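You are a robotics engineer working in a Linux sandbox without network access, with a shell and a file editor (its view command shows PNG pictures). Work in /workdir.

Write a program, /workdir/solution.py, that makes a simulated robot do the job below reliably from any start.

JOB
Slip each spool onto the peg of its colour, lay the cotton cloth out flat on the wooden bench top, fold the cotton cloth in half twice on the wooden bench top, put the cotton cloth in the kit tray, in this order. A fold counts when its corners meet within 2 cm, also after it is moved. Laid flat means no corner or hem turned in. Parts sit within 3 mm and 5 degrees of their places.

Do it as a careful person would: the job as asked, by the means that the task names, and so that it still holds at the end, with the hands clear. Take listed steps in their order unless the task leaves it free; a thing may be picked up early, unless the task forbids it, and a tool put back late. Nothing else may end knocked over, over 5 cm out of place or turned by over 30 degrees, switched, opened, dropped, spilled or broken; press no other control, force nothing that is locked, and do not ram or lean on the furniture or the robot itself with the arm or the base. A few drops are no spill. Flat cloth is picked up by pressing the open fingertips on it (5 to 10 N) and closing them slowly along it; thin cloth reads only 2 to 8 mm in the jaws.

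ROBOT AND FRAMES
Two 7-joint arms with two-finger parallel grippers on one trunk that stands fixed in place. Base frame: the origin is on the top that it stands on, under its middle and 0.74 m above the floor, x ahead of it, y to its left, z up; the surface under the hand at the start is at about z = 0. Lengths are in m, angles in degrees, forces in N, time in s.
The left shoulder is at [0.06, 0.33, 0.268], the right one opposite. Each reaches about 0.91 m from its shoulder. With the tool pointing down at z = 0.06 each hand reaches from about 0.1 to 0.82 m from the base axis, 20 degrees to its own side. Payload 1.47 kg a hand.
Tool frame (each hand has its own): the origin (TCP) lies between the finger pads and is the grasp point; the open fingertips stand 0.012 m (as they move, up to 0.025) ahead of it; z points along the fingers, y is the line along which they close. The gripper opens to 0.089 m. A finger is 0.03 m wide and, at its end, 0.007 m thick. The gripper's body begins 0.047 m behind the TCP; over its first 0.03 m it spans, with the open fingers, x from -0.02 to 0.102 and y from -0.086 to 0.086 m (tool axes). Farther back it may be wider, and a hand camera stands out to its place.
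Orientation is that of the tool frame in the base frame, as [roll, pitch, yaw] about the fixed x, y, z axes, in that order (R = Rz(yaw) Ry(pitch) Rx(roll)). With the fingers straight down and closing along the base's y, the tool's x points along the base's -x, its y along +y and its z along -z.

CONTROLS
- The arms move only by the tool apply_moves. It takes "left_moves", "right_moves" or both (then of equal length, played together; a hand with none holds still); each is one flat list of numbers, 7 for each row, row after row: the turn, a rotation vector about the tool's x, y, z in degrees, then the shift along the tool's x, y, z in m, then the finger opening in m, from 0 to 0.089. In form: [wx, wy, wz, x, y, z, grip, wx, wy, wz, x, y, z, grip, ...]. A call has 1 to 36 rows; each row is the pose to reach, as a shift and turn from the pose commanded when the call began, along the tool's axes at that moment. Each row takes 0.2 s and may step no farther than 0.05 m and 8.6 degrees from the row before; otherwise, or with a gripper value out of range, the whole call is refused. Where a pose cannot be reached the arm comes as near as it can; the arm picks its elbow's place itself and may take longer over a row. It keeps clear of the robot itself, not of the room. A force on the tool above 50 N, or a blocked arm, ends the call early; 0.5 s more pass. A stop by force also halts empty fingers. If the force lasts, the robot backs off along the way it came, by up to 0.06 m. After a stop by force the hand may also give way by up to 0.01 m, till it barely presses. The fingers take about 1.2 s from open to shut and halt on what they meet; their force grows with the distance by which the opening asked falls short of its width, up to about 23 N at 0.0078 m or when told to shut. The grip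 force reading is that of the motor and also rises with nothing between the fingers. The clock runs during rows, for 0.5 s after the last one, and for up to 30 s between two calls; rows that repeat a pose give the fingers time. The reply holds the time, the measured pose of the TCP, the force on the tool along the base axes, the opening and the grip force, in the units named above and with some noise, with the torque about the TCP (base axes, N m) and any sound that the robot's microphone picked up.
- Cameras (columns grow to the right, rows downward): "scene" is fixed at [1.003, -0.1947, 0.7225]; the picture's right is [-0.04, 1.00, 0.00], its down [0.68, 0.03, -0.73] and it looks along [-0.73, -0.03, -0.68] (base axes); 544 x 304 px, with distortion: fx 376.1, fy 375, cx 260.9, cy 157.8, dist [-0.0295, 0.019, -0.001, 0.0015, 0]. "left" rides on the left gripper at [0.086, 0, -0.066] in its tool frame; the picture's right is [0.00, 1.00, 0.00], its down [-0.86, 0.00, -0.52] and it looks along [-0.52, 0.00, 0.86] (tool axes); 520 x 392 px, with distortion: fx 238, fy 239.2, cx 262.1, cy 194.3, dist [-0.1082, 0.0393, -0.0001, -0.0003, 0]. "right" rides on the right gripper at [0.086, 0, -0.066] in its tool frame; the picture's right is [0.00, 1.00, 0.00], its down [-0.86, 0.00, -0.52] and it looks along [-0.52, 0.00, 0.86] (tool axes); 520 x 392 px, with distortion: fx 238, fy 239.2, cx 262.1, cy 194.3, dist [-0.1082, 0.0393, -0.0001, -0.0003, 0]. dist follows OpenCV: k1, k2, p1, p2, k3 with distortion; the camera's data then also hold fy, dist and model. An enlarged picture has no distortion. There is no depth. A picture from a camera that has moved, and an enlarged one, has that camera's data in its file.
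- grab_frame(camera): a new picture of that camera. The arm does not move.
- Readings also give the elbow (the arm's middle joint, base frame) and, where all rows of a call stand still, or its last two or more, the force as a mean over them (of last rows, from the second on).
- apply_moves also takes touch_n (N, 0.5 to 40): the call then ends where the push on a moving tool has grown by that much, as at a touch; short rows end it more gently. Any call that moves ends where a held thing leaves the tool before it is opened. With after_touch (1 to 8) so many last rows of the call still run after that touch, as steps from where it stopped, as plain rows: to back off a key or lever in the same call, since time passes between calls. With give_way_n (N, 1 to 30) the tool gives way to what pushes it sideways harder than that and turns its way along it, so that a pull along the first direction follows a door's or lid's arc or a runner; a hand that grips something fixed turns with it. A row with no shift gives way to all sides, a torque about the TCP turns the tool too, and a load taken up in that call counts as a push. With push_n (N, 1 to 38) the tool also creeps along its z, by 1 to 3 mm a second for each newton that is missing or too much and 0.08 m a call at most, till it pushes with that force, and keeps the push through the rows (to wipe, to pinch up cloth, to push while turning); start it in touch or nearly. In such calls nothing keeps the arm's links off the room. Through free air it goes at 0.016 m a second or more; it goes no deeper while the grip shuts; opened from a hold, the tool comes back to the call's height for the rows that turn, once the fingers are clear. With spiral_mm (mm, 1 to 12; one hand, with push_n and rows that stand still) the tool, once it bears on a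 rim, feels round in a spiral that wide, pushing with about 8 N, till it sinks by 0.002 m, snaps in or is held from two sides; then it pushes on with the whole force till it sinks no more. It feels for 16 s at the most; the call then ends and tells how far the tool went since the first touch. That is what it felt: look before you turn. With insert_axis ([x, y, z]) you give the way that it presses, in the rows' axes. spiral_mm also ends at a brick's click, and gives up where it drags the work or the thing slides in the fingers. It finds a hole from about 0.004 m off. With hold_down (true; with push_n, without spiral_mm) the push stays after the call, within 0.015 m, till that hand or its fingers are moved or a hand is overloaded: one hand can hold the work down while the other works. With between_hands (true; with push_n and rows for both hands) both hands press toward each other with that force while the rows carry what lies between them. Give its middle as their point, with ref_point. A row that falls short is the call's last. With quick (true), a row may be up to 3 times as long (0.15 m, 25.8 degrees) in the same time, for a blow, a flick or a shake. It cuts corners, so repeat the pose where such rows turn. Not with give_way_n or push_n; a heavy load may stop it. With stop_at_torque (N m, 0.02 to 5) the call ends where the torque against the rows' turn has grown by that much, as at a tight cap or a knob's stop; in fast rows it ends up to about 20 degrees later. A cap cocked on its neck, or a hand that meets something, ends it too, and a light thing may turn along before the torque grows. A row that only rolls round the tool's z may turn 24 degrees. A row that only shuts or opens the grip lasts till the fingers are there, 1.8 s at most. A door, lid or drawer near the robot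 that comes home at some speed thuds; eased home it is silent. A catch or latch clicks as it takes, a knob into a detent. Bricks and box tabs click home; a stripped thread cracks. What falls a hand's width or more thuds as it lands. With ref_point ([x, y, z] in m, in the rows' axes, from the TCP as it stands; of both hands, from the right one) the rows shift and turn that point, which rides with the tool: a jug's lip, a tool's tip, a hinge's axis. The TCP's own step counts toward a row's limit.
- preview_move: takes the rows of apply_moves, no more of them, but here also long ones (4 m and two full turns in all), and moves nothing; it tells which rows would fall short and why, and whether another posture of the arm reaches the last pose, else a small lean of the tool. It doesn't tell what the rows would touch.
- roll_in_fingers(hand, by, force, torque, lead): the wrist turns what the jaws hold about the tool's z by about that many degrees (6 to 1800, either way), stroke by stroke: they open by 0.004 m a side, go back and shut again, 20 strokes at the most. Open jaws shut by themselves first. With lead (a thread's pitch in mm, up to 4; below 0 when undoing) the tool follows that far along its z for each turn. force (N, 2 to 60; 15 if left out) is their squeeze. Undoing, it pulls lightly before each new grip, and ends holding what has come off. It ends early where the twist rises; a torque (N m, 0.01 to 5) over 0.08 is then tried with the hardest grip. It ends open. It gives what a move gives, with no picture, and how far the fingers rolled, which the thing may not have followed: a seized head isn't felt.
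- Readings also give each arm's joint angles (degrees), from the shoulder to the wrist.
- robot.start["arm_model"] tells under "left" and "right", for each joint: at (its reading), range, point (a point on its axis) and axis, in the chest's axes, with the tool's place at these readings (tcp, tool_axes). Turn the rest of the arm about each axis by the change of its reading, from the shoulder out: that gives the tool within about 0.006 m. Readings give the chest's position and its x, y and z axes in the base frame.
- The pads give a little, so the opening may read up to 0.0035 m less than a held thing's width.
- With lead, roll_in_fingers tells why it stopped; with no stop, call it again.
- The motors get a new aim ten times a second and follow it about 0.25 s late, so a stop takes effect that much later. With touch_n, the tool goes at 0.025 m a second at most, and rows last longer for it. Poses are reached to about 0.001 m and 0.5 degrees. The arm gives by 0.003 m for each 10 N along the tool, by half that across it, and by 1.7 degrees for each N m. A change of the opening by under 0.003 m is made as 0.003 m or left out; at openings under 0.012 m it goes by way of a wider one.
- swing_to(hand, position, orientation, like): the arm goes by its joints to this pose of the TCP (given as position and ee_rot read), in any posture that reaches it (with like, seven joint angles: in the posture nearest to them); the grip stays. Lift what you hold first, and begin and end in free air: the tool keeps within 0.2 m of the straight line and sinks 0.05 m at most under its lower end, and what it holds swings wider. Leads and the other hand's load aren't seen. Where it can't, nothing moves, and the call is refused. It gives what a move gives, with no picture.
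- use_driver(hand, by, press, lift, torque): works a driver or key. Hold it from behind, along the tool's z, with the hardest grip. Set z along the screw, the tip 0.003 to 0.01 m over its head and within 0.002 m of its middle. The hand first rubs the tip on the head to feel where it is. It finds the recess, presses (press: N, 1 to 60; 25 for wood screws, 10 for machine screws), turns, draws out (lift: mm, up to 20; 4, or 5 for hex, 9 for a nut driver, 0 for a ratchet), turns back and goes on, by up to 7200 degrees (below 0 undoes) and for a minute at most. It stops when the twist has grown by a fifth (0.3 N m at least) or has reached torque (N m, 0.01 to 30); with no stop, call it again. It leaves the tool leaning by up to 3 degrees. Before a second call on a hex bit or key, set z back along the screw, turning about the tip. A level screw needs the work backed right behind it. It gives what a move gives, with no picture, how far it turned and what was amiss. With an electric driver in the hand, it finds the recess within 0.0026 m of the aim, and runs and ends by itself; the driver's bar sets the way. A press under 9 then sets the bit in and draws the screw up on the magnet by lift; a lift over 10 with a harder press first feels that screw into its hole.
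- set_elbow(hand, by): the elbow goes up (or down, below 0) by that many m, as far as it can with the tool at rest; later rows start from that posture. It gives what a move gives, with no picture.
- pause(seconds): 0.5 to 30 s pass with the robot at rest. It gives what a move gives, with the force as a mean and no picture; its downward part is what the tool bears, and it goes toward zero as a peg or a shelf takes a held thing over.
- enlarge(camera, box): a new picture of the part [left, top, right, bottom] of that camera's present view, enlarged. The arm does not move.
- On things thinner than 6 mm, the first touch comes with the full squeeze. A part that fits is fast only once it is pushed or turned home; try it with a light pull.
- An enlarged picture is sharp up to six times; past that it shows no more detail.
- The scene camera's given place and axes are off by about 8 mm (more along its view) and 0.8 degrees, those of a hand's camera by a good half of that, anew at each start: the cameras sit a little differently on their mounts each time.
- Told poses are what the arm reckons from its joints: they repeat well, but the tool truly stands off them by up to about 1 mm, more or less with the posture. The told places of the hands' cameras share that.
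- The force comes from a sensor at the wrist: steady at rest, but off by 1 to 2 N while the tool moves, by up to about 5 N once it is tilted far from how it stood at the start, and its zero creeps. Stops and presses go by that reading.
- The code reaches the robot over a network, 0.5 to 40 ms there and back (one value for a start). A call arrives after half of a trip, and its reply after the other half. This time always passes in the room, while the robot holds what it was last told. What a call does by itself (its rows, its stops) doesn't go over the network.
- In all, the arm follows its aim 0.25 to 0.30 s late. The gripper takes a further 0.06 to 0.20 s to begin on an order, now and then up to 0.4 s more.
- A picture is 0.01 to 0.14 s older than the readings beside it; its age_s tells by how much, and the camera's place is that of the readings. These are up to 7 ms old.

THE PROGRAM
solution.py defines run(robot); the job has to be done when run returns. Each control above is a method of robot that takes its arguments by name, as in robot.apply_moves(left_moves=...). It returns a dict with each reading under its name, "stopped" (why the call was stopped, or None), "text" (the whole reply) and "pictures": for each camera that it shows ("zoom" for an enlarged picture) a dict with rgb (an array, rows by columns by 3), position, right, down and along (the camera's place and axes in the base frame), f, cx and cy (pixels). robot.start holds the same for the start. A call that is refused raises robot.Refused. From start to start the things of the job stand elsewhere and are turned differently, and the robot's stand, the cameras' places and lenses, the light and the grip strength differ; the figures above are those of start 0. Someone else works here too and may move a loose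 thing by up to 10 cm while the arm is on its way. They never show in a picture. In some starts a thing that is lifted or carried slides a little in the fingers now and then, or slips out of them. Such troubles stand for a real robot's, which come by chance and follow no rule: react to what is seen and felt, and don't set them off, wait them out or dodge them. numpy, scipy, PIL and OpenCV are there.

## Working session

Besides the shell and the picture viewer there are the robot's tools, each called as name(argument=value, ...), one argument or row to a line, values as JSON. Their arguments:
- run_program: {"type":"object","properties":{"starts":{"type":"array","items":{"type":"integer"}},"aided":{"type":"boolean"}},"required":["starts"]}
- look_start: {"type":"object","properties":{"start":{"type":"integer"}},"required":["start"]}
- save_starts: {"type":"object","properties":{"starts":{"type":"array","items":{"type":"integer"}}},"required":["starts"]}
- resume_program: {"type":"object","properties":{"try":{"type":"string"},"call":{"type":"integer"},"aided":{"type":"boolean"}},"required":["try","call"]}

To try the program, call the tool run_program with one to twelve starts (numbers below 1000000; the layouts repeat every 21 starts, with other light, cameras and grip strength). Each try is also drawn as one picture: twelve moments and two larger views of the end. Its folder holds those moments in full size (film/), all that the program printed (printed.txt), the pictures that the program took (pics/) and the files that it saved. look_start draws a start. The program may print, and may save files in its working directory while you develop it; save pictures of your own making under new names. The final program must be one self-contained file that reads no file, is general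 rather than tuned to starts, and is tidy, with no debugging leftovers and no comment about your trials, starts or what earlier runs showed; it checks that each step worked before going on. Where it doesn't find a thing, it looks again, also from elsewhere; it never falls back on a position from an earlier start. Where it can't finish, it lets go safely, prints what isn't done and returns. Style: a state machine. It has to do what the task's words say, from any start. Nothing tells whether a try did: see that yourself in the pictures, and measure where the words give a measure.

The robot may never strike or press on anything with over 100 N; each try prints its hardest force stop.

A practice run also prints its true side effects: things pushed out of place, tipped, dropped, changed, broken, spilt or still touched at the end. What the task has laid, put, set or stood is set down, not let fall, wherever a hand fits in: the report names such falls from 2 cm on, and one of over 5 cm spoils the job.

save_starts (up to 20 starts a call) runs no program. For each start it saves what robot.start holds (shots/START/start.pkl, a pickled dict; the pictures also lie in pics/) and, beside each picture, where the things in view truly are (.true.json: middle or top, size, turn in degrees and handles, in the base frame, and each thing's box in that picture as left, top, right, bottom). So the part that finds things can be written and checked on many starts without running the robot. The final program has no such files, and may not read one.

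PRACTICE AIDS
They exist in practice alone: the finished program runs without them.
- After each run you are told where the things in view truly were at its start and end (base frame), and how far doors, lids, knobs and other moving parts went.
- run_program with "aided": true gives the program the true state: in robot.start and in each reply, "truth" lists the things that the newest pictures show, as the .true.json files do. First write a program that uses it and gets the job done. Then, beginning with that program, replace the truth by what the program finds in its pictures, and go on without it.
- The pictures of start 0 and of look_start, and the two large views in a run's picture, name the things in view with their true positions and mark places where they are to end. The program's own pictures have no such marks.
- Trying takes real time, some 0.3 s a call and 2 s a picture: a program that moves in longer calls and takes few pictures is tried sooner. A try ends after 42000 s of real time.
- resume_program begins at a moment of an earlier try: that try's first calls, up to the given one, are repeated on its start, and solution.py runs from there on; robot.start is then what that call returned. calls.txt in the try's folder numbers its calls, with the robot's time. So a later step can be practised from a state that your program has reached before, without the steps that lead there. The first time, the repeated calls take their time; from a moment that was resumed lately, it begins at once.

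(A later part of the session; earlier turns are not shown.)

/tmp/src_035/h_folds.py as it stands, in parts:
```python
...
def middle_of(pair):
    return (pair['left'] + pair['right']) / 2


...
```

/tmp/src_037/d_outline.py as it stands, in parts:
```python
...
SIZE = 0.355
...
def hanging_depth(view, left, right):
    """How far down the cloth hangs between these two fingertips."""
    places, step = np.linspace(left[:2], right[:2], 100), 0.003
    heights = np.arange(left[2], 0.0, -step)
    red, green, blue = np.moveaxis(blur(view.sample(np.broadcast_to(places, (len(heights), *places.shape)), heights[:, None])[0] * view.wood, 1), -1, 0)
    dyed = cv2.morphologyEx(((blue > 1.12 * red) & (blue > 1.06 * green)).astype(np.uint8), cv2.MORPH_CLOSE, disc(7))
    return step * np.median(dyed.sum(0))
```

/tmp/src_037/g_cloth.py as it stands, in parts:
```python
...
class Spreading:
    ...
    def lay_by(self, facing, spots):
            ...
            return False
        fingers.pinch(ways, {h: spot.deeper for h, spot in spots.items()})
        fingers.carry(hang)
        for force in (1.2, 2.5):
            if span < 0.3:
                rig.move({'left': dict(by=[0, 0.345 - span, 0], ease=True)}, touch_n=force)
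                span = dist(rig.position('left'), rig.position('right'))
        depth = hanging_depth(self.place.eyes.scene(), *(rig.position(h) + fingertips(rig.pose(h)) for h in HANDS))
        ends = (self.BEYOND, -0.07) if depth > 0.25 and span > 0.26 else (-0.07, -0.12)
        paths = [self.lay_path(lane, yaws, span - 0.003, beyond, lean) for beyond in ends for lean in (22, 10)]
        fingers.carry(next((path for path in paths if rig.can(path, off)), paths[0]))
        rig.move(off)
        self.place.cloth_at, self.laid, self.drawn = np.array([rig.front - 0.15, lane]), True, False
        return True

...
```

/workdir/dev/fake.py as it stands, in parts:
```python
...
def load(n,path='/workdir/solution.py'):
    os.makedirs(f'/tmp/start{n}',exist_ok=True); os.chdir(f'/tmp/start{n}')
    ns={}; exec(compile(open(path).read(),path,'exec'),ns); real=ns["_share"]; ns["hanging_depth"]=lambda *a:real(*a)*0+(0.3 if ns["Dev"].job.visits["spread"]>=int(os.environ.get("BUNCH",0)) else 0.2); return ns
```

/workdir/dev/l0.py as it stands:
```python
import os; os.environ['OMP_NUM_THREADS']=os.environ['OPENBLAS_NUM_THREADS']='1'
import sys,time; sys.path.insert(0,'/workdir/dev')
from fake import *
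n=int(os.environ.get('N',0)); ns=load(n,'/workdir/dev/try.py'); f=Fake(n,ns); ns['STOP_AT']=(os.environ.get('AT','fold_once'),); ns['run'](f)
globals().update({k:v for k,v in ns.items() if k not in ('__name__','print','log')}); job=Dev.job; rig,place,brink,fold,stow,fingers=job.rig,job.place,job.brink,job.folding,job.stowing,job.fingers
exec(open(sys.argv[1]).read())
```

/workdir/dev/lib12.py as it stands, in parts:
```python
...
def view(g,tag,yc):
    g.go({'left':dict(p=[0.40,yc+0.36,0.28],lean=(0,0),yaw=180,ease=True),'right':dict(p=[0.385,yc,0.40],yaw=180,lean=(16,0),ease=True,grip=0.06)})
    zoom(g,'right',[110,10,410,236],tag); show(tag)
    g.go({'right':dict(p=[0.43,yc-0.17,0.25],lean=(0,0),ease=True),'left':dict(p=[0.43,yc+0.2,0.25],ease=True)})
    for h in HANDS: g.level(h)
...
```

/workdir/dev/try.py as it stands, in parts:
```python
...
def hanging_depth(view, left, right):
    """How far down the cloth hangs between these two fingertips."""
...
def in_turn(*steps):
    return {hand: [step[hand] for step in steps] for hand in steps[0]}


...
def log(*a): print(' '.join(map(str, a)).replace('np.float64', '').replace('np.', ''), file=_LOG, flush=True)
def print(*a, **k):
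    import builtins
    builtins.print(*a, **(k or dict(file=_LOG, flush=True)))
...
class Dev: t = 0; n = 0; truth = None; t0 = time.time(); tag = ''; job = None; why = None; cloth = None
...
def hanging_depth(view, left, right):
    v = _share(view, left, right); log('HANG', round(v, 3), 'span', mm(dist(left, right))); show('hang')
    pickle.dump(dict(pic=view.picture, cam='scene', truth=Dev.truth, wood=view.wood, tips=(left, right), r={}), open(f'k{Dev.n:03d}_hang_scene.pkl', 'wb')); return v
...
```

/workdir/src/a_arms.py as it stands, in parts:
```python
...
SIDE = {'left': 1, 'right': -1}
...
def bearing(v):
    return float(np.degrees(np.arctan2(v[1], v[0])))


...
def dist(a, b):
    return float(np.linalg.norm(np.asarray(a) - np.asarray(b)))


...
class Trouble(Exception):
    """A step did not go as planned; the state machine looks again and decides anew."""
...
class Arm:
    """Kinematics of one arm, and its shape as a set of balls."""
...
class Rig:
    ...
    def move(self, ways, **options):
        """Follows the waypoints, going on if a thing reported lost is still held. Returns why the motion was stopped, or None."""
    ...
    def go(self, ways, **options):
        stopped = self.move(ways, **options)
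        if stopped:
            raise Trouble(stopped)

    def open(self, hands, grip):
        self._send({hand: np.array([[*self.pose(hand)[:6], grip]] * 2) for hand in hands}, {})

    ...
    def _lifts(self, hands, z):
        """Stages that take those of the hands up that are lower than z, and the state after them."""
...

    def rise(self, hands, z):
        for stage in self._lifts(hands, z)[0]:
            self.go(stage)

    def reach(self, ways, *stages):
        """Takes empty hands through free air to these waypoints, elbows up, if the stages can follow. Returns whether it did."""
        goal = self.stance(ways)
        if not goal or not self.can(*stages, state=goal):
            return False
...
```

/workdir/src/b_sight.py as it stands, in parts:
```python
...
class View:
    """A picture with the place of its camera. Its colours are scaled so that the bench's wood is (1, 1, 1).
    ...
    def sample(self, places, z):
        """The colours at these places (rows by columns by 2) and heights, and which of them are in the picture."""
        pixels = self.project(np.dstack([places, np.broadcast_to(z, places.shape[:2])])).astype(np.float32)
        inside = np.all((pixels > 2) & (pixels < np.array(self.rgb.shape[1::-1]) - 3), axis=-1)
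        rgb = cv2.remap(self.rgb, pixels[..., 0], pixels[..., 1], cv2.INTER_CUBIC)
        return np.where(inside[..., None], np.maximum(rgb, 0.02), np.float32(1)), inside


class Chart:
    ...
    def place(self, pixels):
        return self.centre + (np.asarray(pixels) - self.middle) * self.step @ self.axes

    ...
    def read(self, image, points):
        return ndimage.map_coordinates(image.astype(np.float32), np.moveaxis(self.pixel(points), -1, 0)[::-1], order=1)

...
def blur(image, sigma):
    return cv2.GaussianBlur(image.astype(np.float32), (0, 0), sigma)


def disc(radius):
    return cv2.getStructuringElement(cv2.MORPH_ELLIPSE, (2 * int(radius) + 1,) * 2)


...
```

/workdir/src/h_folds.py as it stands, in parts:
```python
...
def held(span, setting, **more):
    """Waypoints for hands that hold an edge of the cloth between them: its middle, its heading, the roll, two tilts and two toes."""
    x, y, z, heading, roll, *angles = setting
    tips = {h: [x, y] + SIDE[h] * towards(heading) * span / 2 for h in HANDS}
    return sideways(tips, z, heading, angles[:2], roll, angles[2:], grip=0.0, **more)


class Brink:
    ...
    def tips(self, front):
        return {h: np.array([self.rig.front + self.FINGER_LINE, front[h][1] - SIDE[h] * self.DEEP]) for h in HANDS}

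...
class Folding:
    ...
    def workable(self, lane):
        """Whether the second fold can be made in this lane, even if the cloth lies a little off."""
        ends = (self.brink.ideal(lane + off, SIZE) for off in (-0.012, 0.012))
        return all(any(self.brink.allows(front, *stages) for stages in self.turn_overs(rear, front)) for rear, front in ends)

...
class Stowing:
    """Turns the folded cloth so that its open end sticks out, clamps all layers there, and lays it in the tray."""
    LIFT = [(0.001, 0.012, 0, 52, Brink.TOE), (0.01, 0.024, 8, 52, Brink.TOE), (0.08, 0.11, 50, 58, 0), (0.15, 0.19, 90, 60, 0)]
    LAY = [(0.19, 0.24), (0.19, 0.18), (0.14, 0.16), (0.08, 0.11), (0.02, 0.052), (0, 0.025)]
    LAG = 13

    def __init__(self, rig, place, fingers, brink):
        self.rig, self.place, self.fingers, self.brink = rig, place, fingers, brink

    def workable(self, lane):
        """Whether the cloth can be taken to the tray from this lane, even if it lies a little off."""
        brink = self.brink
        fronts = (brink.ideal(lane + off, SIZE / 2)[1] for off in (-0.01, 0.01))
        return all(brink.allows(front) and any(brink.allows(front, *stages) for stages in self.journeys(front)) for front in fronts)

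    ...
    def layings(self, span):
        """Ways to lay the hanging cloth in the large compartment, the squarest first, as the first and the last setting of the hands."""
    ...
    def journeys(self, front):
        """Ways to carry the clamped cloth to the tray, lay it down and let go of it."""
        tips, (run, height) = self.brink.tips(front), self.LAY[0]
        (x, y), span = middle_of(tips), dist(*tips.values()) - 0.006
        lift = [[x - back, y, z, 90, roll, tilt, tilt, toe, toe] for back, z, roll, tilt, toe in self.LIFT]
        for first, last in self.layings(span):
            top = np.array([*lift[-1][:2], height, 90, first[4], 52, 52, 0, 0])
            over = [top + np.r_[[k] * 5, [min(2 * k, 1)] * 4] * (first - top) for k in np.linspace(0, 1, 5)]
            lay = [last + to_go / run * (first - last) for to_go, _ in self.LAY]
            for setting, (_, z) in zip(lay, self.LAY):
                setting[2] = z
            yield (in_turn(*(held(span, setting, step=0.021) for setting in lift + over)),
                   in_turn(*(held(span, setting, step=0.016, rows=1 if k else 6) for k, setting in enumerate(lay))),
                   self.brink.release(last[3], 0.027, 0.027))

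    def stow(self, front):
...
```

```bash
cd /workdir; python3 - <<'EOF'
def sub(path, old, new):
    s = open(path).read(); assert s.count(old) == 1, (path, old, s.count(old)); open(path, 'w').write(s.replace(old, new))
sub('src/a_arms.py', '''    def rise(self, hands, z):
        for stage in self._lifts(hands, z)[0]:
            self.go(stage)
''', '''    def rise(self, hands, z):
        """Lifts low hands. One that is stopped on its way up draws back towards its own side."""
        for stage in self._lifts(hands, z)[0]:
            stopped = self.move(stage)
            if stopped:
                self.move({hand: dict(by=[0, 0.07 * SIDE[hand], 0.01]) for hand in stage})
                raise Trouble(stopped)
''')
sub('src/h_folds.py', '''        (x, y), span = middle_of(tips), dist(*tips.values()) - 0.006
''', '''        (x, y), span = middle_of(tips), dist(*tips.values()) - 0.006 - self.SLACK
''')
sub('src/h_folds.py', '''            yield (in_turn(*(held(span, setting, step=0.021) for setting in lift + over)),''',
 '''            yield (in_turn(*(held(span + self.SLACK * max(1 - k / 3, 0), setting, step=0.021) for k, setting in enumerate(lift + over))),''')
sub('src/h_folds.py', '''    LAG = 13
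''', '''    LAG = 13
    SLACK = 0.009
''')
EOF
ls runs/03[4-7]*/k*hang_scene.pkl | wc -l
cat > /tmp/hd.py <<'EOF'
import sys,glob,pickle,re; sys.path.insert(0,'/workdir/dev')
import numpy as np, cv2
ns={}; exec(''.join(open(f).read() for f in sorted(glob.glob('/workdir/src/*.py'))),ns); globals().update({k:v for k,v in ns.items() if k!='__name__'})
def new(view,left,right):
    step=0.003; heights=np.arange(left[2],0.0,-step); out=[]
    for dx in (-0.015,0,0.015):
        places=np.linspace(left[:2],right[:2],100)+[dx,0]
        rgb=blur(view.sample(np.broadcast_to(places,(len(heights),*places.shape)),heights[:,None])[0],1)
        red,green,blue=np.moveaxis(rgb*view.wood,-1,0)
        dyed=((blue>1.12*red)&(blue>1.06*green))|((blue>0.95*red)&(rgb[...,1]<0.8))
        dyed=cv2.morphologyEx(dyed.astype(np.uint8),cv2.MORPH_CLOSE,disc(7))
        out.append(step*np.median(dyed.sum(0)))
        if dx==0: im=np.clip(rgb*view.wood,0,255).astype(np.uint8); im2=im.copy(); im2[dyed>0]=(im2[dyed>0]*0.5+[127,0,0]).astype(np.uint8)
    return out,np.hstack([im,im2])
tiles=[]
for f in sorted(glob.glob('/workdir/runs/03[4-7]*/k*hang_scene.pkl')):
    d=pickle.load(open(f,'rb')); v=View(d['pic'],np.eye(3),d['wood']); l,r=d['tips']
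    c=[t for t in d['truth'] or [] if 'own_corners' in t]
    zs=sorted(round(p[2]*1000) for p in c[0]['own_corners']) if c else None
    o=hanging_depth(v,l,r); n,im=new(v,l,r)
    print(f.split('runs/')[1][:17],'cam',np.round(v.position,2),'span',round(dist(l,r),3),'old',round(o,3),'new',np.round(n,3),zs,'<<' if (o>0.25)!=(max(n)>0.25) else '')
    if (o>0.25)!=(max(n)>0.25): tiles.append(cv2.resize(im,(400,240)))
while len(tiles)%4: tiles.append(np.zeros_like(tiles[0]))
cv2.imwrite('/workdir/dev/v.png',np.vstack([np.hstack(tiles[i:i+4]) for i in range(0,len(tiles),4)])[...,::-1])
EOF
python3 /tmp/hd.py
```

```text
167
034_start22/k034_ cam [ 0.94 -0.08  0.83] span 0.327 old 0.31 new [0.351 0.312 0.294] [27, 53, 331, 338] 
034_start22/k167_ cam [ 0.94 -0.08  0.83] span 0.249 old 0.173 new [0.19  0.174 0.156] [95, 333, 342, 343] 
034_start22/k243_ cam [ 0.94 -0.08  0.83] span 0.194 old 0.146 new [0.18  0.164 0.146] [108, 335, 345, 350] 
034_start23/k036_ cam [1.14 0.15 0.66] span 0.263 old 0.252 new [0.264 0.254 0.243] [72, 122, 325, 339] 
034_start23/k068_ cam [1.14 0.15 0.66] span 0.307 old 0.288 new [0.303 0.291 0.279] [59, 109, 334, 353] 
034_start23/k100_ cam [1.14 0.15 0.66] span 0.266 old 0.315 new [0.33  0.318 0.306] [48, 67, 346, 349] 
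034_start23/k132_ cam [1.14 0.15 0.66] span 0.28 old 0.288 new [0.303 0.29  0.279] [58, 93, 336, 344] 
034_start23/k164_ cam [1.14 0.15 0.66] span 0.323 old 0.3 new [0.315 0.303 0.291] [48, 124, 340, 342] 
034_start23/k195_ cam [1.14 0.15 0.66] span 0.318 old 0.279 new [0.294 0.282 0.27 ] [53, 118, 335, 349] 
034_start23/k222_ cam [1.14 0.15 0.66] span 0.327 old 0.315 new [0.33  0.318 0.306] [47, 53, 334, 334] 
034_start24/k082_ cam [ 1.39 -0.23  0.82] span 0.244 old 0.264 new [0.279 0.267 0.255] [68, 117, 349, 357] 
034_start24/k127_ cam [ 1.39 -0.23  0.82] span 0.252 old 0.297 new [0.312 0.3   0.288] [64, 80, 337, 352] 
034_start24/k159_ cam [ 1.39 -0.23  0.82] span 0.192 old 0.291 new [0.306 0.294 0.285] [59, 77, 341, 351] 
034_start24/k191_ cam [ 1.39 -0.23  0.82] span 0.276 old 0.321 new [0.351 0.324 0.312] [51, 110, 350, 350] 
034_start24/k223_ cam [ 1.39 -0.23  0.82] span 0.202 old 0.276 new [0.29  0.279 0.267] [67, 83, 303, 317] 
034_start24/k255_ cam [ 1.39 -0.23  0.82] span 0.255 old 0.314 new [0.33  0.318 0.306] [56, 70, 342, 361] 
034_start24/k283_ cam [ 1.39 -0.23  0.82] span 0.25 old 0.243 new [0.258 0.246 0.237] [101, 105, 352, 386] <<
034_start25/k036_ cam [ 0.87 -0.05  0.95] span 0.263 old 0.189 new [0.22  0.196 0.171] [69, 125, 320, 334] 
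034_start25/k093_ cam [ 0.87 -0.05  0.95] span 0.321 old 0.264 new [0.291 0.268 0.243] [50, 56, 341, 345] 
034_start25/k120_ cam [ 0.87 -0.05  0.95] span 0.33 old 0.276 new [0.306 0.279 0.255] [46, 48, 336, 340] 
034_start25/k138_ cam [ 0.87 -0.05  0.95] span 0.333 old 0.268 new [0.297 0.273 0.246] [48, 50, 333, 336] 
034_start25/k156_ cam [ 0.87 -0.05  0.95] span 0.331 old 0.273 new [0.303 0.279 0.252] [46, 48, 336, 340] 
034_start25/k174_ cam [ 0.87 -0.05  0.95] span 0.329 old 0.27 new [0.3   0.273 0.249] [47, 52, 335, 336] 
034_start25/k192_ cam [ 0.87 -0.05  0.95] span 0.33 old 0.27 new [0.303 0.276 0.25 ] [47, 49, 339, 341] 
034_start25/k210_ cam [ 0.87 -0.05  0.95] span 0.329 old 0.267 new [0.297 0.273 0.246] [47, 51, 335, 335] 
034_start25/k228_ cam [ 0.87 -0.05  0.95] span 0.33 old 0.273 new [0.3   0.276 0.249] [48, 48, 339, 341] 
034_start25/k259_ cam [ 0.87 -0.05  0.95] span 0.328 old 0.27 new [0.3   0.276 0.249] [47, 52, 335, 336] 
034_start25/k277_ cam [ 0.87 -0.05  0.95] span 0.33 old 0.27 new [0.3   0.276 0.249] [45, 48, 338, 341] 
034_start25/k295_ cam [ 0.87 -0.05  0.95] span 0.33 old 0.27 new [0.3   0.273 0.249] [46, 52, 333, 334] 
034_start26/k119_ cam [1.05 0.01 1.2 ] span 0.349 old 0.132 new [0.14  0.138 0.128] [97, 116, 337, 338] 
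034_start26/k159_ cam [1.05 0.01 1.2 ] span 0.307 old 0.111 new [0.136 0.116 0.093] [133, 183, 275, 377] 
034_start26/k187_ cam [1.05 0.01 1.2 ] span 0.347 old 0.068 new [0.093 0.072 0.051] [180, 228, 349, 373] 
034_start26/k211_ cam [1.05 0.01 1.2 ] span 0.24 old 0.258 new [0.285 0.261 0.239] [68, 123, 314, 351] 
034_start26/k242_ cam [1.05 0.01 1.2 ] span 0.287 old 0.231 new [0.256 0.232 0.21 ] [123, 134, 331, 336] <<
034_start26/k273_ cam [1.05 0.01 1.2 ] span 0.324 old 0.099 new [0.123 0.102 0.082] [176, 252, 271, 293] 
034_start27/k048_ cam [1.08 0.11 1.21] span 0.273 old 0.189 new [0.214 0.194 0.174] [121, 152, 360, 383] 
034_start27/k159_ cam [1.08 0.11 1.21] span 0.328 old 0.228 new [0.258 0.237 0.213] [72, 135, 289, 334] <<
034_start27/k300_ cam [1.08 0.11 1.21] span 0.332 old 0.303 new [0.332 0.309 0.285] [48, 58, 335, 337] 
034_start27/k331_ cam [1.08 0.11 1.21] span 0.316 old 0.297 new [0.327 0.303 0.282] [46, 52, 333, 341] 
034_start27/k368_ cam [1.08 0.11 1.21] span 0.329 old 0.237 new [0.264 0.243 0.222] [105, 129, 267, 348] <<
034_start28/k045_ cam [ 1.25 -0.16  0.98] span 0.322 old 0.255 new [0.273 0.258 0.243] [69, 75, 320, 326] 
034_start28/k125_ cam [ 1.25 -0.16  0.98] span 0.329 old 0.264 new [0.282 0.267 0.252] [48, 69, 322, 332] 
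034_start28/k165_ cam [ 1.25 -0.16  0.98] span 0.33 old 0.273 new [0.294 0.278 0.264] [47, 54, 332, 335] 
034_start28/k196_ cam [ 1.25 -0.16  0.98] span 0.329 old 0.282 new [0.303 0.288 0.273] [46, 47, 336, 337] 
034_start28/k222_ cam [ 1.25 -0.16  0.98] span 0.329 old 0.276 new [0.294 0.279 0.264] [46, 48, 332, 335] 
034_start28/k253_ cam [ 1.25 -0.16  0.98] span 0.329 old 0.282 new [0.3   0.285 0.27 ] [46, 46, 335, 336] 
034_start28/k280_ cam [ 1.25 -0.16  0.98] span 0.331 old 0.282 new [0.3   0.285 0.27 ] [48, 49, 334, 336] 
034_start30/k048_ cam [ 1.08 -0.18  1.26] span 0.288 old 0.254 new [0.285 0.26  0.232] [57, 80, 336, 362] 
034_start30/k093_ cam [ 1.08 -0.18  1.26] span 0.245 old 0.303 new [0.33  0.309 0.285] [62, 66, 313, 340] 
034_start30/k124_ cam [ 1.08 -0.18  1.26] span 0.331 old 0.315 new [0.347 0.318 0.294] [52, 53, 333, 335] 
034_start33/k035_ cam [ 1.32 -0.81  1.22] span 0.34 old 0.261 new [0.282 0.267 0.249] [54, 85, 333, 348] 
034_start33/k079_ cam [ 1.32 -0.81  1.22] span 0.33 old 0.282 new [0.306 0.288 0.27 ] [48, 63, 334, 340] 
034_start36/k037_ cam [1.09 0.06 0.64] span 0.289 old 0.262 new [0.279 0.266 0.25 ] [68, 93, 324, 352] 
034_start36/k094_ cam [1.09 0.06 0.64] span 0.315 old 0.306 new [0.321 0.309 0.297] [45, 54, 344, 347] 
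034_start36/k130_ cam [1.09 0.06 0.64] span 0.349 old 0.171 new [0.184 0.173 0.162] [92, 236, 239, 351] 
034_start36/k167_ cam [1.09 0.06 0.64] span 0.314 old 0.252 new [0.264 0.255 0.243] [74, 170, 332, 341] 
034_start36/k201_ cam [1.09 0.06 0.64] span 0.305 old 0.249 new [0.262 0.252 0.24 ] [97, 98, 324, 333] <<
034_start36/k237_ cam [1.09 0.06 0.64] span 0.324 old 0.111 new [0.136 0.124 0.117] [128, 292, 345, 359] 
034_start36/k270_ cam [1.09 0.06 0.64] span 0.332 old 0.255 new [0.267 0.258 0.246] [94, 106, 300, 323] 
034_start36/k306_ cam [1.09 0.06 0.64] span 0.34 old 0.174 new [0.186 0.176 0.165] [162, 197, 211, 319] 
034_start38/k050_ cam [ 0.93 -0.35  0.75] span 0.308 old 0.216 new [0.234 0.219 0.204] [113, 169, 331, 356] 
034_start38/k082_ cam [ 0.93 -0.35  0.75] span 0.233 old 0.321 new [0.354 0.327 0.306] [49, 65, 312, 335] 
034_start38/k114_ cam [ 0.93 -0.35  0.75] span 0.26 old 0.327 new [0.351 0.33  0.309] [50, 67, 335, 347] 
034_start38/k133_ cam [ 0.93 -0.35  0.75] span 0.257 old 0.294 new [0.316 0.297 0.279] [54, 106, 315, 335] 
034_start38/k152_ cam [ 0.93 -0.35  0.75] span 0.296 old 0.297 new [0.321 0.302 0.284] [52, 108, 333, 344] 
034_start38/k205_ cam [ 0.93 -0.35  0.75] span 0.306 old 0.312 new [0.351 0.315 0.297] [47, 49, 326, 333] 
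034_start38/k236_ cam [ 0.93 -0.35  0.75] span 0.33 old 0.321 new [0.351 0.324 0.306] [42, 46, 332, 338] 
035_start24/k082_ cam [ 1.39 -0.23  0.82] span 0.304 old 0.134 new [0.15  0.141 0.13 ] [209, 212, 286, 349] 
035_start24/k113_ cam [ 1.39 -0.23  0.82] span 0.318 old 0.31 new [0.327 0.316 0.306] [52, 89, 334, 349] 
035_start24/k144_ cam [ 1.39 -0.23  0.82] span 0.325 old 0.309 new [0.324 0.312 0.3  ] [53, 58, 332, 334] 
035_start24/k175_ cam [ 1.39 -0.23  0.82] span 0.333 old 0.312 new [0.327 0.315 0.306] [52, 59, 332, 332] 
035_start24/k206_ cam [ 1.39 -0.23  0.82] span 0.314 old 0.306 new [0.321 0.309 0.297] [48, 70, 331, 336] 
035_start24/k237_ cam [ 1.39 -0.23  0.82] span 0.326 old 0.315 new [0.33  0.32  0.309] [51, 54, 332, 333] 
035_start24/k268_ cam [ 1.39 -0.23  0.82] span 0.334 old 0.308 new [0.327 0.315 0.303] [47, 58, 332, 335] 
035_start26/k083_ cam [1.05 0.01 1.2 ] span 0.157 old 0.189 new [0.213 0.192 0.171] [120, 261, 316, 330] 
035_start26/k109_ cam [1.05 0.01 1.2 ] span 0.219 old 0.078 new [0.099 0.081 0.063] [199, 227, 309, 338] 
035_start26/k140_ cam [1.05 0.01 1.2 ] span 0.325 old 0.153 new [0.178 0.156 0.135] [137, 176, 276, 336] 
035_start26/k159_ cam [1.05 0.01 1.2 ] span 0.297 old 0.064 new [0.086 0.068 0.048] [172, 245, 309, 367] 
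035_start26/k190_ cam [1.05 0.01 1.2 ] span 0.318 old 0.051 new [0.075 0.056 0.036] [245, 268, 337, 355] 
035_start26/k208_ cam [1.05 0.01 1.2 ] span 0.313 old 0.033 new [0.054 0.036 0.015] [246, 274, 346, 349] 
035_start26/k227_ cam [1.05 0.01 1.2 ] span 0.297 old 0.021 new [0.042 0.024 0.006] [266, 304, 347, 377] 
035_start26/k245_ cam [1.05 0.01 1.2 ] span 0.306 old 0.018 new [0.039 0.021 0.   ] [266, 320, 367, 370] 
035_start27/k083_ cam [1.08 0.11 1.21] span 0.315 old 0.27 new [0.3   0.279 0.255] [43, 94, 301, 365] 
035_start27/k185_ cam [1.08 0.11 1.21] span 0.185 old 0.159 new [0.194 0.173 0.148] [210, 215, 240, 244] 
035_start27/k204_ cam [1.08 0.11 1.21] span 0.234 old 0.068 new [0.082 0.069 0.056] [137, 311, 333, 344] 
035_start27/k237_ cam [1.08 0.11 1.21] span 0.272 old 0.306 new [0.333 0.318 0.294] [28, 55, 320, 338] 
035_start29/k084_ cam [0.86 0.45 0.79] span 0.346 old 0.0 new [0. 0. 0.] [127, 154, 278, 305] 
035_start29/k128_ cam [0.86 0.45 0.79] span 0.219 old 0.12 new [0.135 0.123 0.105] [326, 338, 356, 367] 
035_start29/k146_ cam [0.86 0.45 0.79] span 0.312 old 0.045 new [0.064 0.048 0.033] [321, 365, 371, 386] 
035_start29/k178_ cam [0.86 0.45 0.79] span 0.327 old 0.255 new [0.278 0.258 0.234] [85, 114, 339, 391] 
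035_start29/k222_ cam [0.86 0.45 0.79] span 0.33 old 0.273 new [0.303 0.279 0.258] [50, 54, 326, 333] 
035_start29/k266_ cam [0.86 0.45 0.79] span 0.323 old 0.294 new [0.318 0.297 0.276] [46, 48, 333, 336] 
035_start31/k084_ cam [ 0.94 -0.28  0.83] span 0.324 old 0.291 new [0.315 0.294 0.276] [50, 89, 331, 352] 
035_start32/k084_ cam [1.14 0.03 0.63] span 0.177 old 0.24 new [0.258 0.249 0.237] [104, 157, 318, 349] <<
035_start34/k086_ cam [ 0.93 -0.3   0.82] span 0.296 old 0.126 new [0.152 0.134 0.114] [134, 220, 298, 348] 
035_start34/k114_ cam [ 0.93 -0.3   0.82] span 0.312 old 0.3 new [0.324 0.303 0.285] [48, 52, 334, 335] 
035_start35/k082_ cam [ 0.82 -0.21  0.98] span 0.314 old 0.276 new [0.312 0.282 0.252] [49, 74, 327, 332] 
035_start37/k080_ cam [ 0.93 -0.45  0.81] span 0.301 old 0.303 new [0.327 0.312 0.297] [33, 78, 339, 340] 
035_start37/k179_ cam [ 0.93 -0.45  0.81] span 0.203 old 0.104 new [0.174 0.116 0.076] [164, 165, 167, 326] 
035_start37/k218_ cam [ 0.93 -0.45  0.81] span 0.164 old 0.105 new [0.128 0.111 0.096] [234, 352, 362, 372] 
035_start37/k250_ cam [ 0.93 -0.45  0.81] span 0.205 old 0.082 new [0.119 0.09  0.062] [149, 166, 338, 361] 
035_start39/k098_ cam [ 0.96 -0.28  0.77] span 0.305 old 0.232 new [0.258 0.243 0.228] [65, 103, 327, 331] <<
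035_start39/k129_ cam [ 0.96 -0.28  0.77] span 0.33 old 0.29 new [0.315 0.297 0.279] [47, 57, 332, 334] 
035_start40/k082_ cam [ 0.96 -0.75  1.01] span 0.322 old 0.27 new [0.297 0.276 0.252] [52, 85, 332, 363] 
035_start62/k093_ cam [ 0.99 -0.28  0.78] span 0.338 old 0.309 new [0.33  0.312 0.294] [49, 51, 332, 332] 
036_start42/k100_ cam [ 0.98 -0.09  0.74] span 0.223 old 0.291 new [0.312 0.296 0.279] [53, 70, 287, 333] 
036_start42/k119_ cam [ 0.98 -0.09  0.74] span 0.281 old 0.282 new [0.303 0.285 0.27 ] [54, 107, 304, 339] 
036_start42/k163_ cam [ 0.98 -0.09  0.74] span 0.322 old 0.279 new [0.3   0.285 0.267] [50, 90, 337, 341] 
036_start43/k092_ cam [ 1.13 -0.35  1.06] span 0.295 old 0.258 new [0.279 0.262 0.243] [62, 79, 336, 346] 
036_start43/k123_ cam [ 1.13 -0.35  1.06] span 0.33 old 0.296 new [0.294 0.303 0.282] [53, 53, 335, 335] 
036_start44/k085_ cam [ 1.11 -0.19  0.67] span 0.258 old 0.23 new [0.244 0.232 0.22 ] [75, 116, 337, 349] 
036_start45/k093_ cam [ 0.58 -0.75  0.65] span 0.229 old 0.262 new [0.262 0.272 0.228] [103, 157, 233, 348] 
036_start45/k112_ cam [ 0.58 -0.75  0.65] span 0.284 old 0.249 new [0.279 0.255 0.222] [106, 116, 330, 354] <<
036_start46/k084_ cam [ 0.82 -0.17  0.96] span 0.258 old 0.196 new [0.228 0.2   0.173] [78, 125, 326, 336] 
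036_start47/k083_ cam [ 0.94 -0.06  0.88] span 0.254 old 0.144 new [0.171 0.153 0.134] [181, 241, 301, 359] 
036_start49/k081_ cam [ 1.16 -0.14  1.09] span 0.327 old 0.27 new [0.294 0.276 0.255] [70, 71, 319, 341] 
036_start50/k079_ cam [ 1.22 -0.3   1.01] span 0.287 old 0.255 new [0.276 0.261 0.243] [58, 67, 337, 358] 
036_start51/k100_ cam [0.99 0.43 0.79] span 0.296 old 0.294 new [0.314 0.297 0.279] [46, 50, 331, 346] 
036_start51/k131_ cam [0.99 0.43 0.79] span 0.303 old 0.285 new [0.297 0.288 0.273] [49, 55, 331, 332] 
036_start51/k162_ cam [0.99 0.43 0.79] span 0.323 old 0.273 new [0.291 0.276 0.258] [45, 47, 334, 336] 
036_start51/k233_ cam [0.99 0.43 0.79] span 0.33 old 0.042 new [0.06  0.046 0.034] [190, 263, 287, 372] 
036_start54/k095_ cam [1.03 0.08 0.71] span 0.339 old 0.288 new [0.304 0.291 0.276] [58, 86, 335, 357] 
036_start57/k087_ cam [0.85 0.69 0.8 ] span 0.295 old 0.216 new [0.242 0.224 0.198] [78, 101, 332, 362] 
036_start59/k096_ cam [ 0.86 -0.55  1.16] span 0.299 old 0.249 new [0.309 0.3   0.267] [57, 68, 335, 344] <<
037_start63/k101_ cam [ 0.18 -0.9   0.75] span 0.256 old 0.051 new [0.159 0.141 0.141] [105, 155, 303, 335] 
037_start63/k120_ cam [ 0.18 -0.9   0.75] span 0.231 old 0.144 new [0.156 0.171 0.18 ] [53, 113, 336, 352] 
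037_start63/k139_ cam [ 0.18 -0.9   0.75] span 0.231 old 0.0 new [0.105 0.134 0.138] [73, 248, 334, 335] 
037_start63/k170_ cam [ 0.18 -0.9   0.75] span 0.333 old 0.0 new [0.006 0.076 0.078] [48, 52, 334, 334] 
037_start63/k189_ cam [ 0.18 -0.9   0.75] span 0.294 old 0.008 new [0.112 0.15  0.159] [57, 112, 334, 345] 
037_start63/k207_ cam [ 0.18 -0.9   0.75] span 0.33 old 0.0 new [0.075 0.136 0.123] [84, 92, 300, 301] 
037_start63/k226_ cam [ 0.18 -0.9   0.75] span 0.254 old 0.009 new [0.111 0.138 0.144] [79, 100, 291, 322] 
037_start63/k244_ cam [ 0.18 -0.9   0.75] span 0.304 old 0.018 new [0.039 0.093 0.122] [77, 86, 302, 336] 
037_start63/k262_ cam [ 0.18 -0.9   0.75] span 0.331 old 0.0 new [0.057 0.093 0.129] [51, 54, 333, 337] 
037_start63/k280_ cam [ 0.18 -0.9   0.75] span 0.329 old 0.0 new [0.03  0.08  0.088] [48, 51, 333, 334] 
037_start63/k298_ cam [ 0.18 -0.9   0.75] span 0.33 old 0.0 new [0.058 0.105 0.114] [50, 50, 338, 338] 
037_start63/k316_ cam [ 0.18 -0.9   0.75] span 0.327 old 0.0 new [0.015 0.063 0.087] [50, 50, 333, 334] 
037_start63/k334_ cam [ 0.18 -0.9   0.75] span 0.331 old 0.0 new [0.086 0.14  0.171] [44, 55, 336, 337] 
037_start64/k112_ cam [ 0.92 -0.13  0.85] span 0.326 old 0.273 new [0.297 0.276 0.255] [48, 49, 338, 361] 
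037_start65/k082_ cam [ 1.15 -0.04  0.66] span 0.259 old 0.255 new [0.27  0.258 0.246] [80, 126, 329, 338] 
037_start65/k101_ cam [ 1.15 -0.04  0.66] span 0.245 old 0.327 new [0.354 0.33  0.318] [48, 61, 328, 336] 
037_start65/k119_ cam [ 1.15 -0.04  0.66] span 0.33 old 0.327 new [0.351 0.33  0.318] [49, 49, 334, 337] 
037_start66/k119_ cam [1.03 0.18 0.72] span 0.271 old 0.158 new [0.174 0.159 0.147] [106, 269, 359, 362] 
037_start66/k138_ cam [1.03 0.18 0.72] span 0.29 old 0.306 new [0.321 0.309 0.294] [61, 91, 335, 373] 
037_start66/k165_ cam [1.03 0.18 0.72] span 0.33 old 0.3 new [0.318 0.303 0.288] [51, 59, 332, 335] 
037_start66/k196_ cam [1.03 0.18 0.72] span 0.307 old 0.294 new [0.312 0.297 0.282] [47, 73, 333, 349] 
037_start66/k228_ cam [1.03 0.18 0.72] span 0.322 old 0.306 new [0.324 0.309 0.294] [44, 53, 326, 335] 
037_start67/k085_ cam [ 1.07 -0.04  0.73] span 0.262 old 0.218 new [0.239 0.225 0.212] [80, 123, 330, 335] 
037_start67/k104_ cam [ 1.07 -0.04  0.73] span 0.301 old 0.294 new [0.312 0.297 0.284] [49, 53, 340, 350] 
037_start68/k084_ cam [ 0.79 -0.47  0.77] span 0.219 old 0.171 new [0.186 0.171 0.153] [176, 227, 302, 373] 
037_start68/k102_ cam [ 0.79 -0.47  0.77] span 0.335 old 0.207 new [0.212 0.208 0.194] [96, 237, 331, 344] 
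037_start68/k121_ cam [ 0.79 -0.47  0.77] span 0.297 old 0.156 new [0.183 0.162 0.147] [129, 197, 319, 361] 
037_start68/k139_ cam [ 0.79 -0.47  0.77] span 0.325 old 0.294 new [0.32  0.297 0.274] [49, 62, 332, 340] 
037_start68/k187_ cam [ 0.79 -0.47  0.77] span 0.237 old 0.267 new [0.292 0.273 0.252] [87, 89, 298, 366] 
037_start68/k205_ cam [ 0.79 -0.47  0.77] span 0.331 old 0.3 new [0.327 0.306 0.282] [47, 50, 336, 344] 
037_start68/k249_ cam [ 0.79 -0.47  0.77] span 0.233 old 0.18 new [0.201 0.183 0.162] [89, 334, 351, 352] 
037_start68/k267_ cam [ 0.79 -0.47  0.77] span 0.322 old 0.232 new [0.26  0.252 0.2  ] [103, 337, 355, 368] <<
037_start68/k285_ cam [ 0.79 -0.47  0.77] span 0.344 old 0.171 new [0.192 0.174 0.153] [94, 337, 354, 368] 
037_start68/k304_ cam [ 0.79 -0.47  0.77] span 0.255 old 0.1 new [0.117 0.105 0.099] [163, 310, 327, 379] 
037_start72/k097_ cam [ 1.21 -0.4   1.06] span 0.33 old 0.285 new [0.306 0.288 0.273] [49, 49, 331, 333] 
037_start73/k113_ cam [0.9  0.52 0.71] span 0.345 old 0.267 new [0.288 0.272 0.255] [79, 81, 334, 352] 
037_start75/k087_ cam [0.88 0.21 0.87] span 0.338 old 0.285 new [0.315 0.291 0.267] [52, 65, 326, 333] 
037_start78/k087_ cam [ 1.01 -0.06  0.72] span 0.282 old 0.264 new [0.279 0.267 0.252] [69, 114, 334, 354] 
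037_start78/k118_ cam [ 1.01 -0.06  0.72] span 0.347 old 0.297 new [0.318 0.303 0.288] [45, 49, 332, 340] 
037_start78/k149_ cam [ 1.01 -0.06  0.72] span 0.331 old 0.3 new [0.315 0.303 0.288] [48, 53, 332, 336] 
037_start78/k217_ cam [ 1.01 -0.06  0.72] span 0.233 old 0.273 new [0.291 0.276 0.261] [83, 89, 293, 302] 
037_start78/k235_ cam [ 1.01 -0.06  0.72] span 0.333 old 0.321 new [0.351 0.324 0.309] [31, 46, 332, 354] 
037_start80/k100_ cam [ 1.27 -0.25  0.88] span 0.302 old 0.321 new [0.351 0.321 0.309] [45, 53, 332, 357] 
```

```bash
cd /workdir; cat > /tmp/hd2.py <<'EOF'
import glob,re,ast
for f in sorted(glob.glob('/workdir/runs/03[3-7]*/log.txt')):
    area=None; L=open(f).read().splitlines()
    for i,l in enumerate(L):
        if l.startswith('SEEN'): area=float(l.split()[3])
        if l.startswith('HANG'):
            d=float(l.split()[1]); span=int(l.split()[3]); m=re.search(r'(\[\[.*\]\])',L[i+1]); zs=sorted(p[2] for p in ast.literal_eval(m.group(1))) if m else None
            if area>0.5 and span>260 and (d<=0.25): print(f.split('/')[3],'area',area,'span',span,'depth',d,zs)
EOF
python3 /tmp/hd2.py; python3 - <<'EOF'
import pickle,glob,numpy as np
P=[]
for f in glob.glob('/workdir/shots/*/start.pkl'):
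    d=pickle.load(open(f,'rb')); P.append((round(d['pictures']['scene']['position'][0],2),round(d['pictures']['scene']['position'][1],2),int(f.split('/')[3])))
print(len(P),sorted(P)[:14])
EOF
```

```text
035_start26 area 0.599 span 325 depth 0.153 [137, 176, 276, 336]
037_start63 area 0.667 span 333 depth 0.0 [48, 52, 334, 334]
037_start63 area 0.695 span 294 depth 0.008 [57, 112, 334, 345]
037_start63 area 0.625 span 330 depth 0.0 [84, 92, 300, 301]
037_start63 area 0.581 span 304 depth 0.018 [77, 86, 302, 336]
037_start63 area 0.568 span 331 depth 0.0 [51, 54, 333, 337]
037_start63 area 0.72 span 329 depth 0.0 [48, 51, 333, 334]
037_start63 area 0.724 span 330 depth 0.0 [50, 50, 338, 338]
037_start63 area 0.723 span 327 depth 0.0 [50, 50, 333, 334]
037_start63 area 0.785 span 331 depth 0.0 [44, 55, 336, 337]
80 [(np.float64(0.18), np.float64(-0.9), 63), (np.float64(0.3), np.float64(-0.76), 15), (np.float64(0.32), np.float64(-0.77), 18), (np.float64(0.37), np.float64(-0.83), 101), (np.float64(0.39), np.float64(-0.69), 85), (np.float64(0.58), np.float64(-0.75), 45), (np.float64(0.79), np.float64(-0.47), 68), (np.float64(0.8), np.float64(-0.31), 10), (np.float64(0.8), np.float64(0.03), 3), (np.float64(0.81), np.float64(0.58), 96), (np.float64(0.82), np.float64(-0.21), 35), (np.float64(0.82), np.float64(-0.17), 46), (np.float64(0.82), np.float64(0.23), 19), (np.float64(0.84), np.float64(-0.56), 84)]
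```

```bash
cd /workdir; python3 - <<'EOF'
def sub(path, old, new):
    s = open(path).read(); assert s.count(old) == 1, (path, old, s.count(old)); open(path, 'w').write(s.replace(old, new))
sub('src/d_outline.py', '''    red, green, blue = np.moveaxis(blur(view.sample(np.broadcast_to(places, (len(heights), *places.shape)), heights[:, None])[0] * view.wood, 1), -1, 0)
    dyed = cv2.morphologyEx(((blue > 1.12 * red) & (blue > 1.06 * green)).astype(np.uint8), cv2.MORPH_CLOSE, disc(7))
    return step * np.median(dyed.sum(0))
''', '''    rgb = blur(view.sample(np.broadcast_to(places, (len(heights), *places.shape)), heights[:, None])[0], 1)
    red, green, blue = np.moveaxis(rgb * view.wood, -1, 0)
    dyed = (blue > 1.12 * red) & (blue > 1.06 * green) | (blue > 0.95 * red) & (rgb[..., 1] < 0.8)
    return step * np.median(cv2.morphologyEx(dyed.astype(np.uint8), cv2.MORPH_CLOSE, disc(7)).sum(0))
''')
sub('src/g_cloth.py', '''        ends = (self.BEYOND, -0.07) if depth > 0.25 and span > 0.26 else (-0.07, -0.12)
''', '''        ample = span > 0.26 and depth > 0.25 or span > 0.32 and self.area > 0.55 * SIZE ** 2
        ends = (self.BEYOND, -0.07) if ample else (-0.07, -0.12)
''')
EOF
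dev/build.sh x; ls shots | tr '\n' ' '; time dev/dryall.sh $(seq 0 20) 63 66 70
```

```text
0 1 10 100 101 102 103 11 12 13 14 15 16 17 18 19 2 20 21 22 23 24 25 26 27 28 29 3 30 31 32 33 34 35 36 37 38 39 4 40 41 42 43 44 45 46 47 5 6 63 64 65 66 67 68 7 70 72 73 75 78 8 80 84 85 86 87 88 89 9 90 91 92 93 94 95 96 97 98 99 0 VMME.Sd.S.h.1.b.2.r.b.T.F sim 318.5 cpu 27 The job is done.
1 VMME.S.h.1.b.2.r.b.T.F sim 291.6 cpu 25 The job is done.
2 VMME.S.h.1.b.2.r.b.T.F sim 280.6 cpu 30 The job is done.
3 VMME.Sd.S.h.1.b.2.r.b.T.F sim 310.9 cpu 33 The job is done.
4 VMME.S.h.1.b.2.r.b.T.F sim 285.2 cpu 27 The job is done.
5 VMME.Sd.S.h.1.b.2.r.b.T.F sim 317.9 cpu 33 The job is done.
6 VMME.Sd.S.h.1.b.2.r.b.T.F sim 316.9 cpu 34 The job is done.
7 VMME.S.h.1.b.2.r.b.T.F sim 295.5 cpu 27 The job is done.
8 VMME.S.h.1.b.2.r.b.T.F sim 279.8 cpu 26 The job is done.
9 VMME.S.h.1.b.2.r.b.T.F sim 287.1 cpu 30 The job is done.
10 VMME.S.h.1.b.2.r.b.T.F sim 288.5 cpu 25 The job is done.
11 VMME.Sd.S.h.1.b.2.r.b.T.F sim 313.8 cpu 28 The job is done.
12 VMME.S.h.1.b.2.r.b.T.F sim 289.1 cpu 27 The job is done.
13 VMME.Sd.S.h.1.b.2.r!.r!.r!.S.h.1.b.2.r!.r!. sim 361.7 cpu 204 Not done: cloth in the tray TROUBLE there is no way to turn the folded cloth round ['turn_round:1929', 'turn_round:1799'] IKr[478,311,47][50,-15,0,125,0,65,0]
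14 VMME.S.h.1.b.2.r.b.T.F sim 280.2 cpu 27 The job is done.
15 VMME.S.h.1.b.2.r.b.T.F sim 294.7 cpu 26 The job is done.
16 VMME.S.h.1.b.2.r.b.T.F sim 279.6 cpu 26 The job is done.
17 VMME.S.h.1.b.2.r.b.T.F sim 307.9 cpu 27 The job is done.
18 VMME.S.h.1.b.2.r.b.T.F sim 280.9 cpu 31 The job is done.
19 VMME.S.h.1.b.2.r.b.T.F sim 285.1 cpu 22 The job is done.
20 VMME.S.h.1.b.2.r.b.T.F sim 279.2 cpu 30 The job is done.
63 VMME.Sd.S.h.1.b.2.r.b.T.F sim 318.5 cpu 28 The job is done.
66 VMME.Sd.S.h.1.b.2.r.b.T.F sim 310.7 cpu 29 The job is done.
70 VMME.S.h.1.b.2.r.b.T.F sim 300.1 cpu 30 The job is done.
real	7m26.290s
user	13m55.694s
sys	0m16.452s
```

```bash
cd /workdir; grep -n "SLACK\|0.042 \* axes" src/*.py; cat > /tmp/t13.py <<'EOF'
import time
lanes=place.lanes(SIZE/2+0.012,SIZE/4+0.01,-0.06)[:10]
print('tray',place.tray.bay.round(3),round(bearing(place.tray.along)))
R0=Arm.RADII.copy()
for slack,bulge in ((0.009,0.058),(0.0,0.058),(0.009,0.0),(0.0,0.0)):
    Stowing.SLACK=slack; Arm.RADII[14:16]=bulge
    t=time.time(); n=len(list(stow.layings(0.127-slack)))
    print(slack,bulge,'layings',n,[ (round(l,3),stow.workable(l)) for l in lanes[:3]],round(time.time()-t),Dev.why)
EOF
N=13 AT=turn_round python3 dev/l0.py /tmp/t13.py
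```

```text
src/a_arms.py:137:                 elbow + 0.09 * SIDE[self.hand] * axes[3], shoulder + 0.042 * axes[1], shoulder - 0.042 * axes[1]]
src/h_folds.py:202:    SLACK = 0.009
src/h_folds.py:248:        (x, y), span = middle_of(tips), dist(*tips.values()) - 0.006 - self.SLACK
src/h_folds.py:256:            yield (in_turn(*(held(span + self.SLACK * max(1 - k / 3, 0), setting, step=0.021) for k, setting in enumerate(lift + over))),
tray [0.367 0.326] 45
0.009 0.058 layings 30 [(np.float64(-0.06), False), (np.float64(-0.075), False), (np.float64(-0.045), False)] 10 IKr[478,311,47][50,-15,0,125,0,65,0]
0.0 0.058 layings 27 [(np.float64(-0.06), False), (np.float64(-0.075), False), (np.float64(-0.045), False)] 5 lwall-50
0.009 0.0 layings 42 [(np.float64(-0.06), True), (np.float64(-0.075), True), (np.float64(-0.045), True)] 2 IKr[537,281,-4][45,-15,0,125,0,65,0]
0.0 0.0 layings 39 [(np.float64(-0.06), True), (np.float64(-0.075), True), (np.float64(-0.045), True)] 2 IKr[541,278,-4][45,-15,0,125,0,65,0]
```

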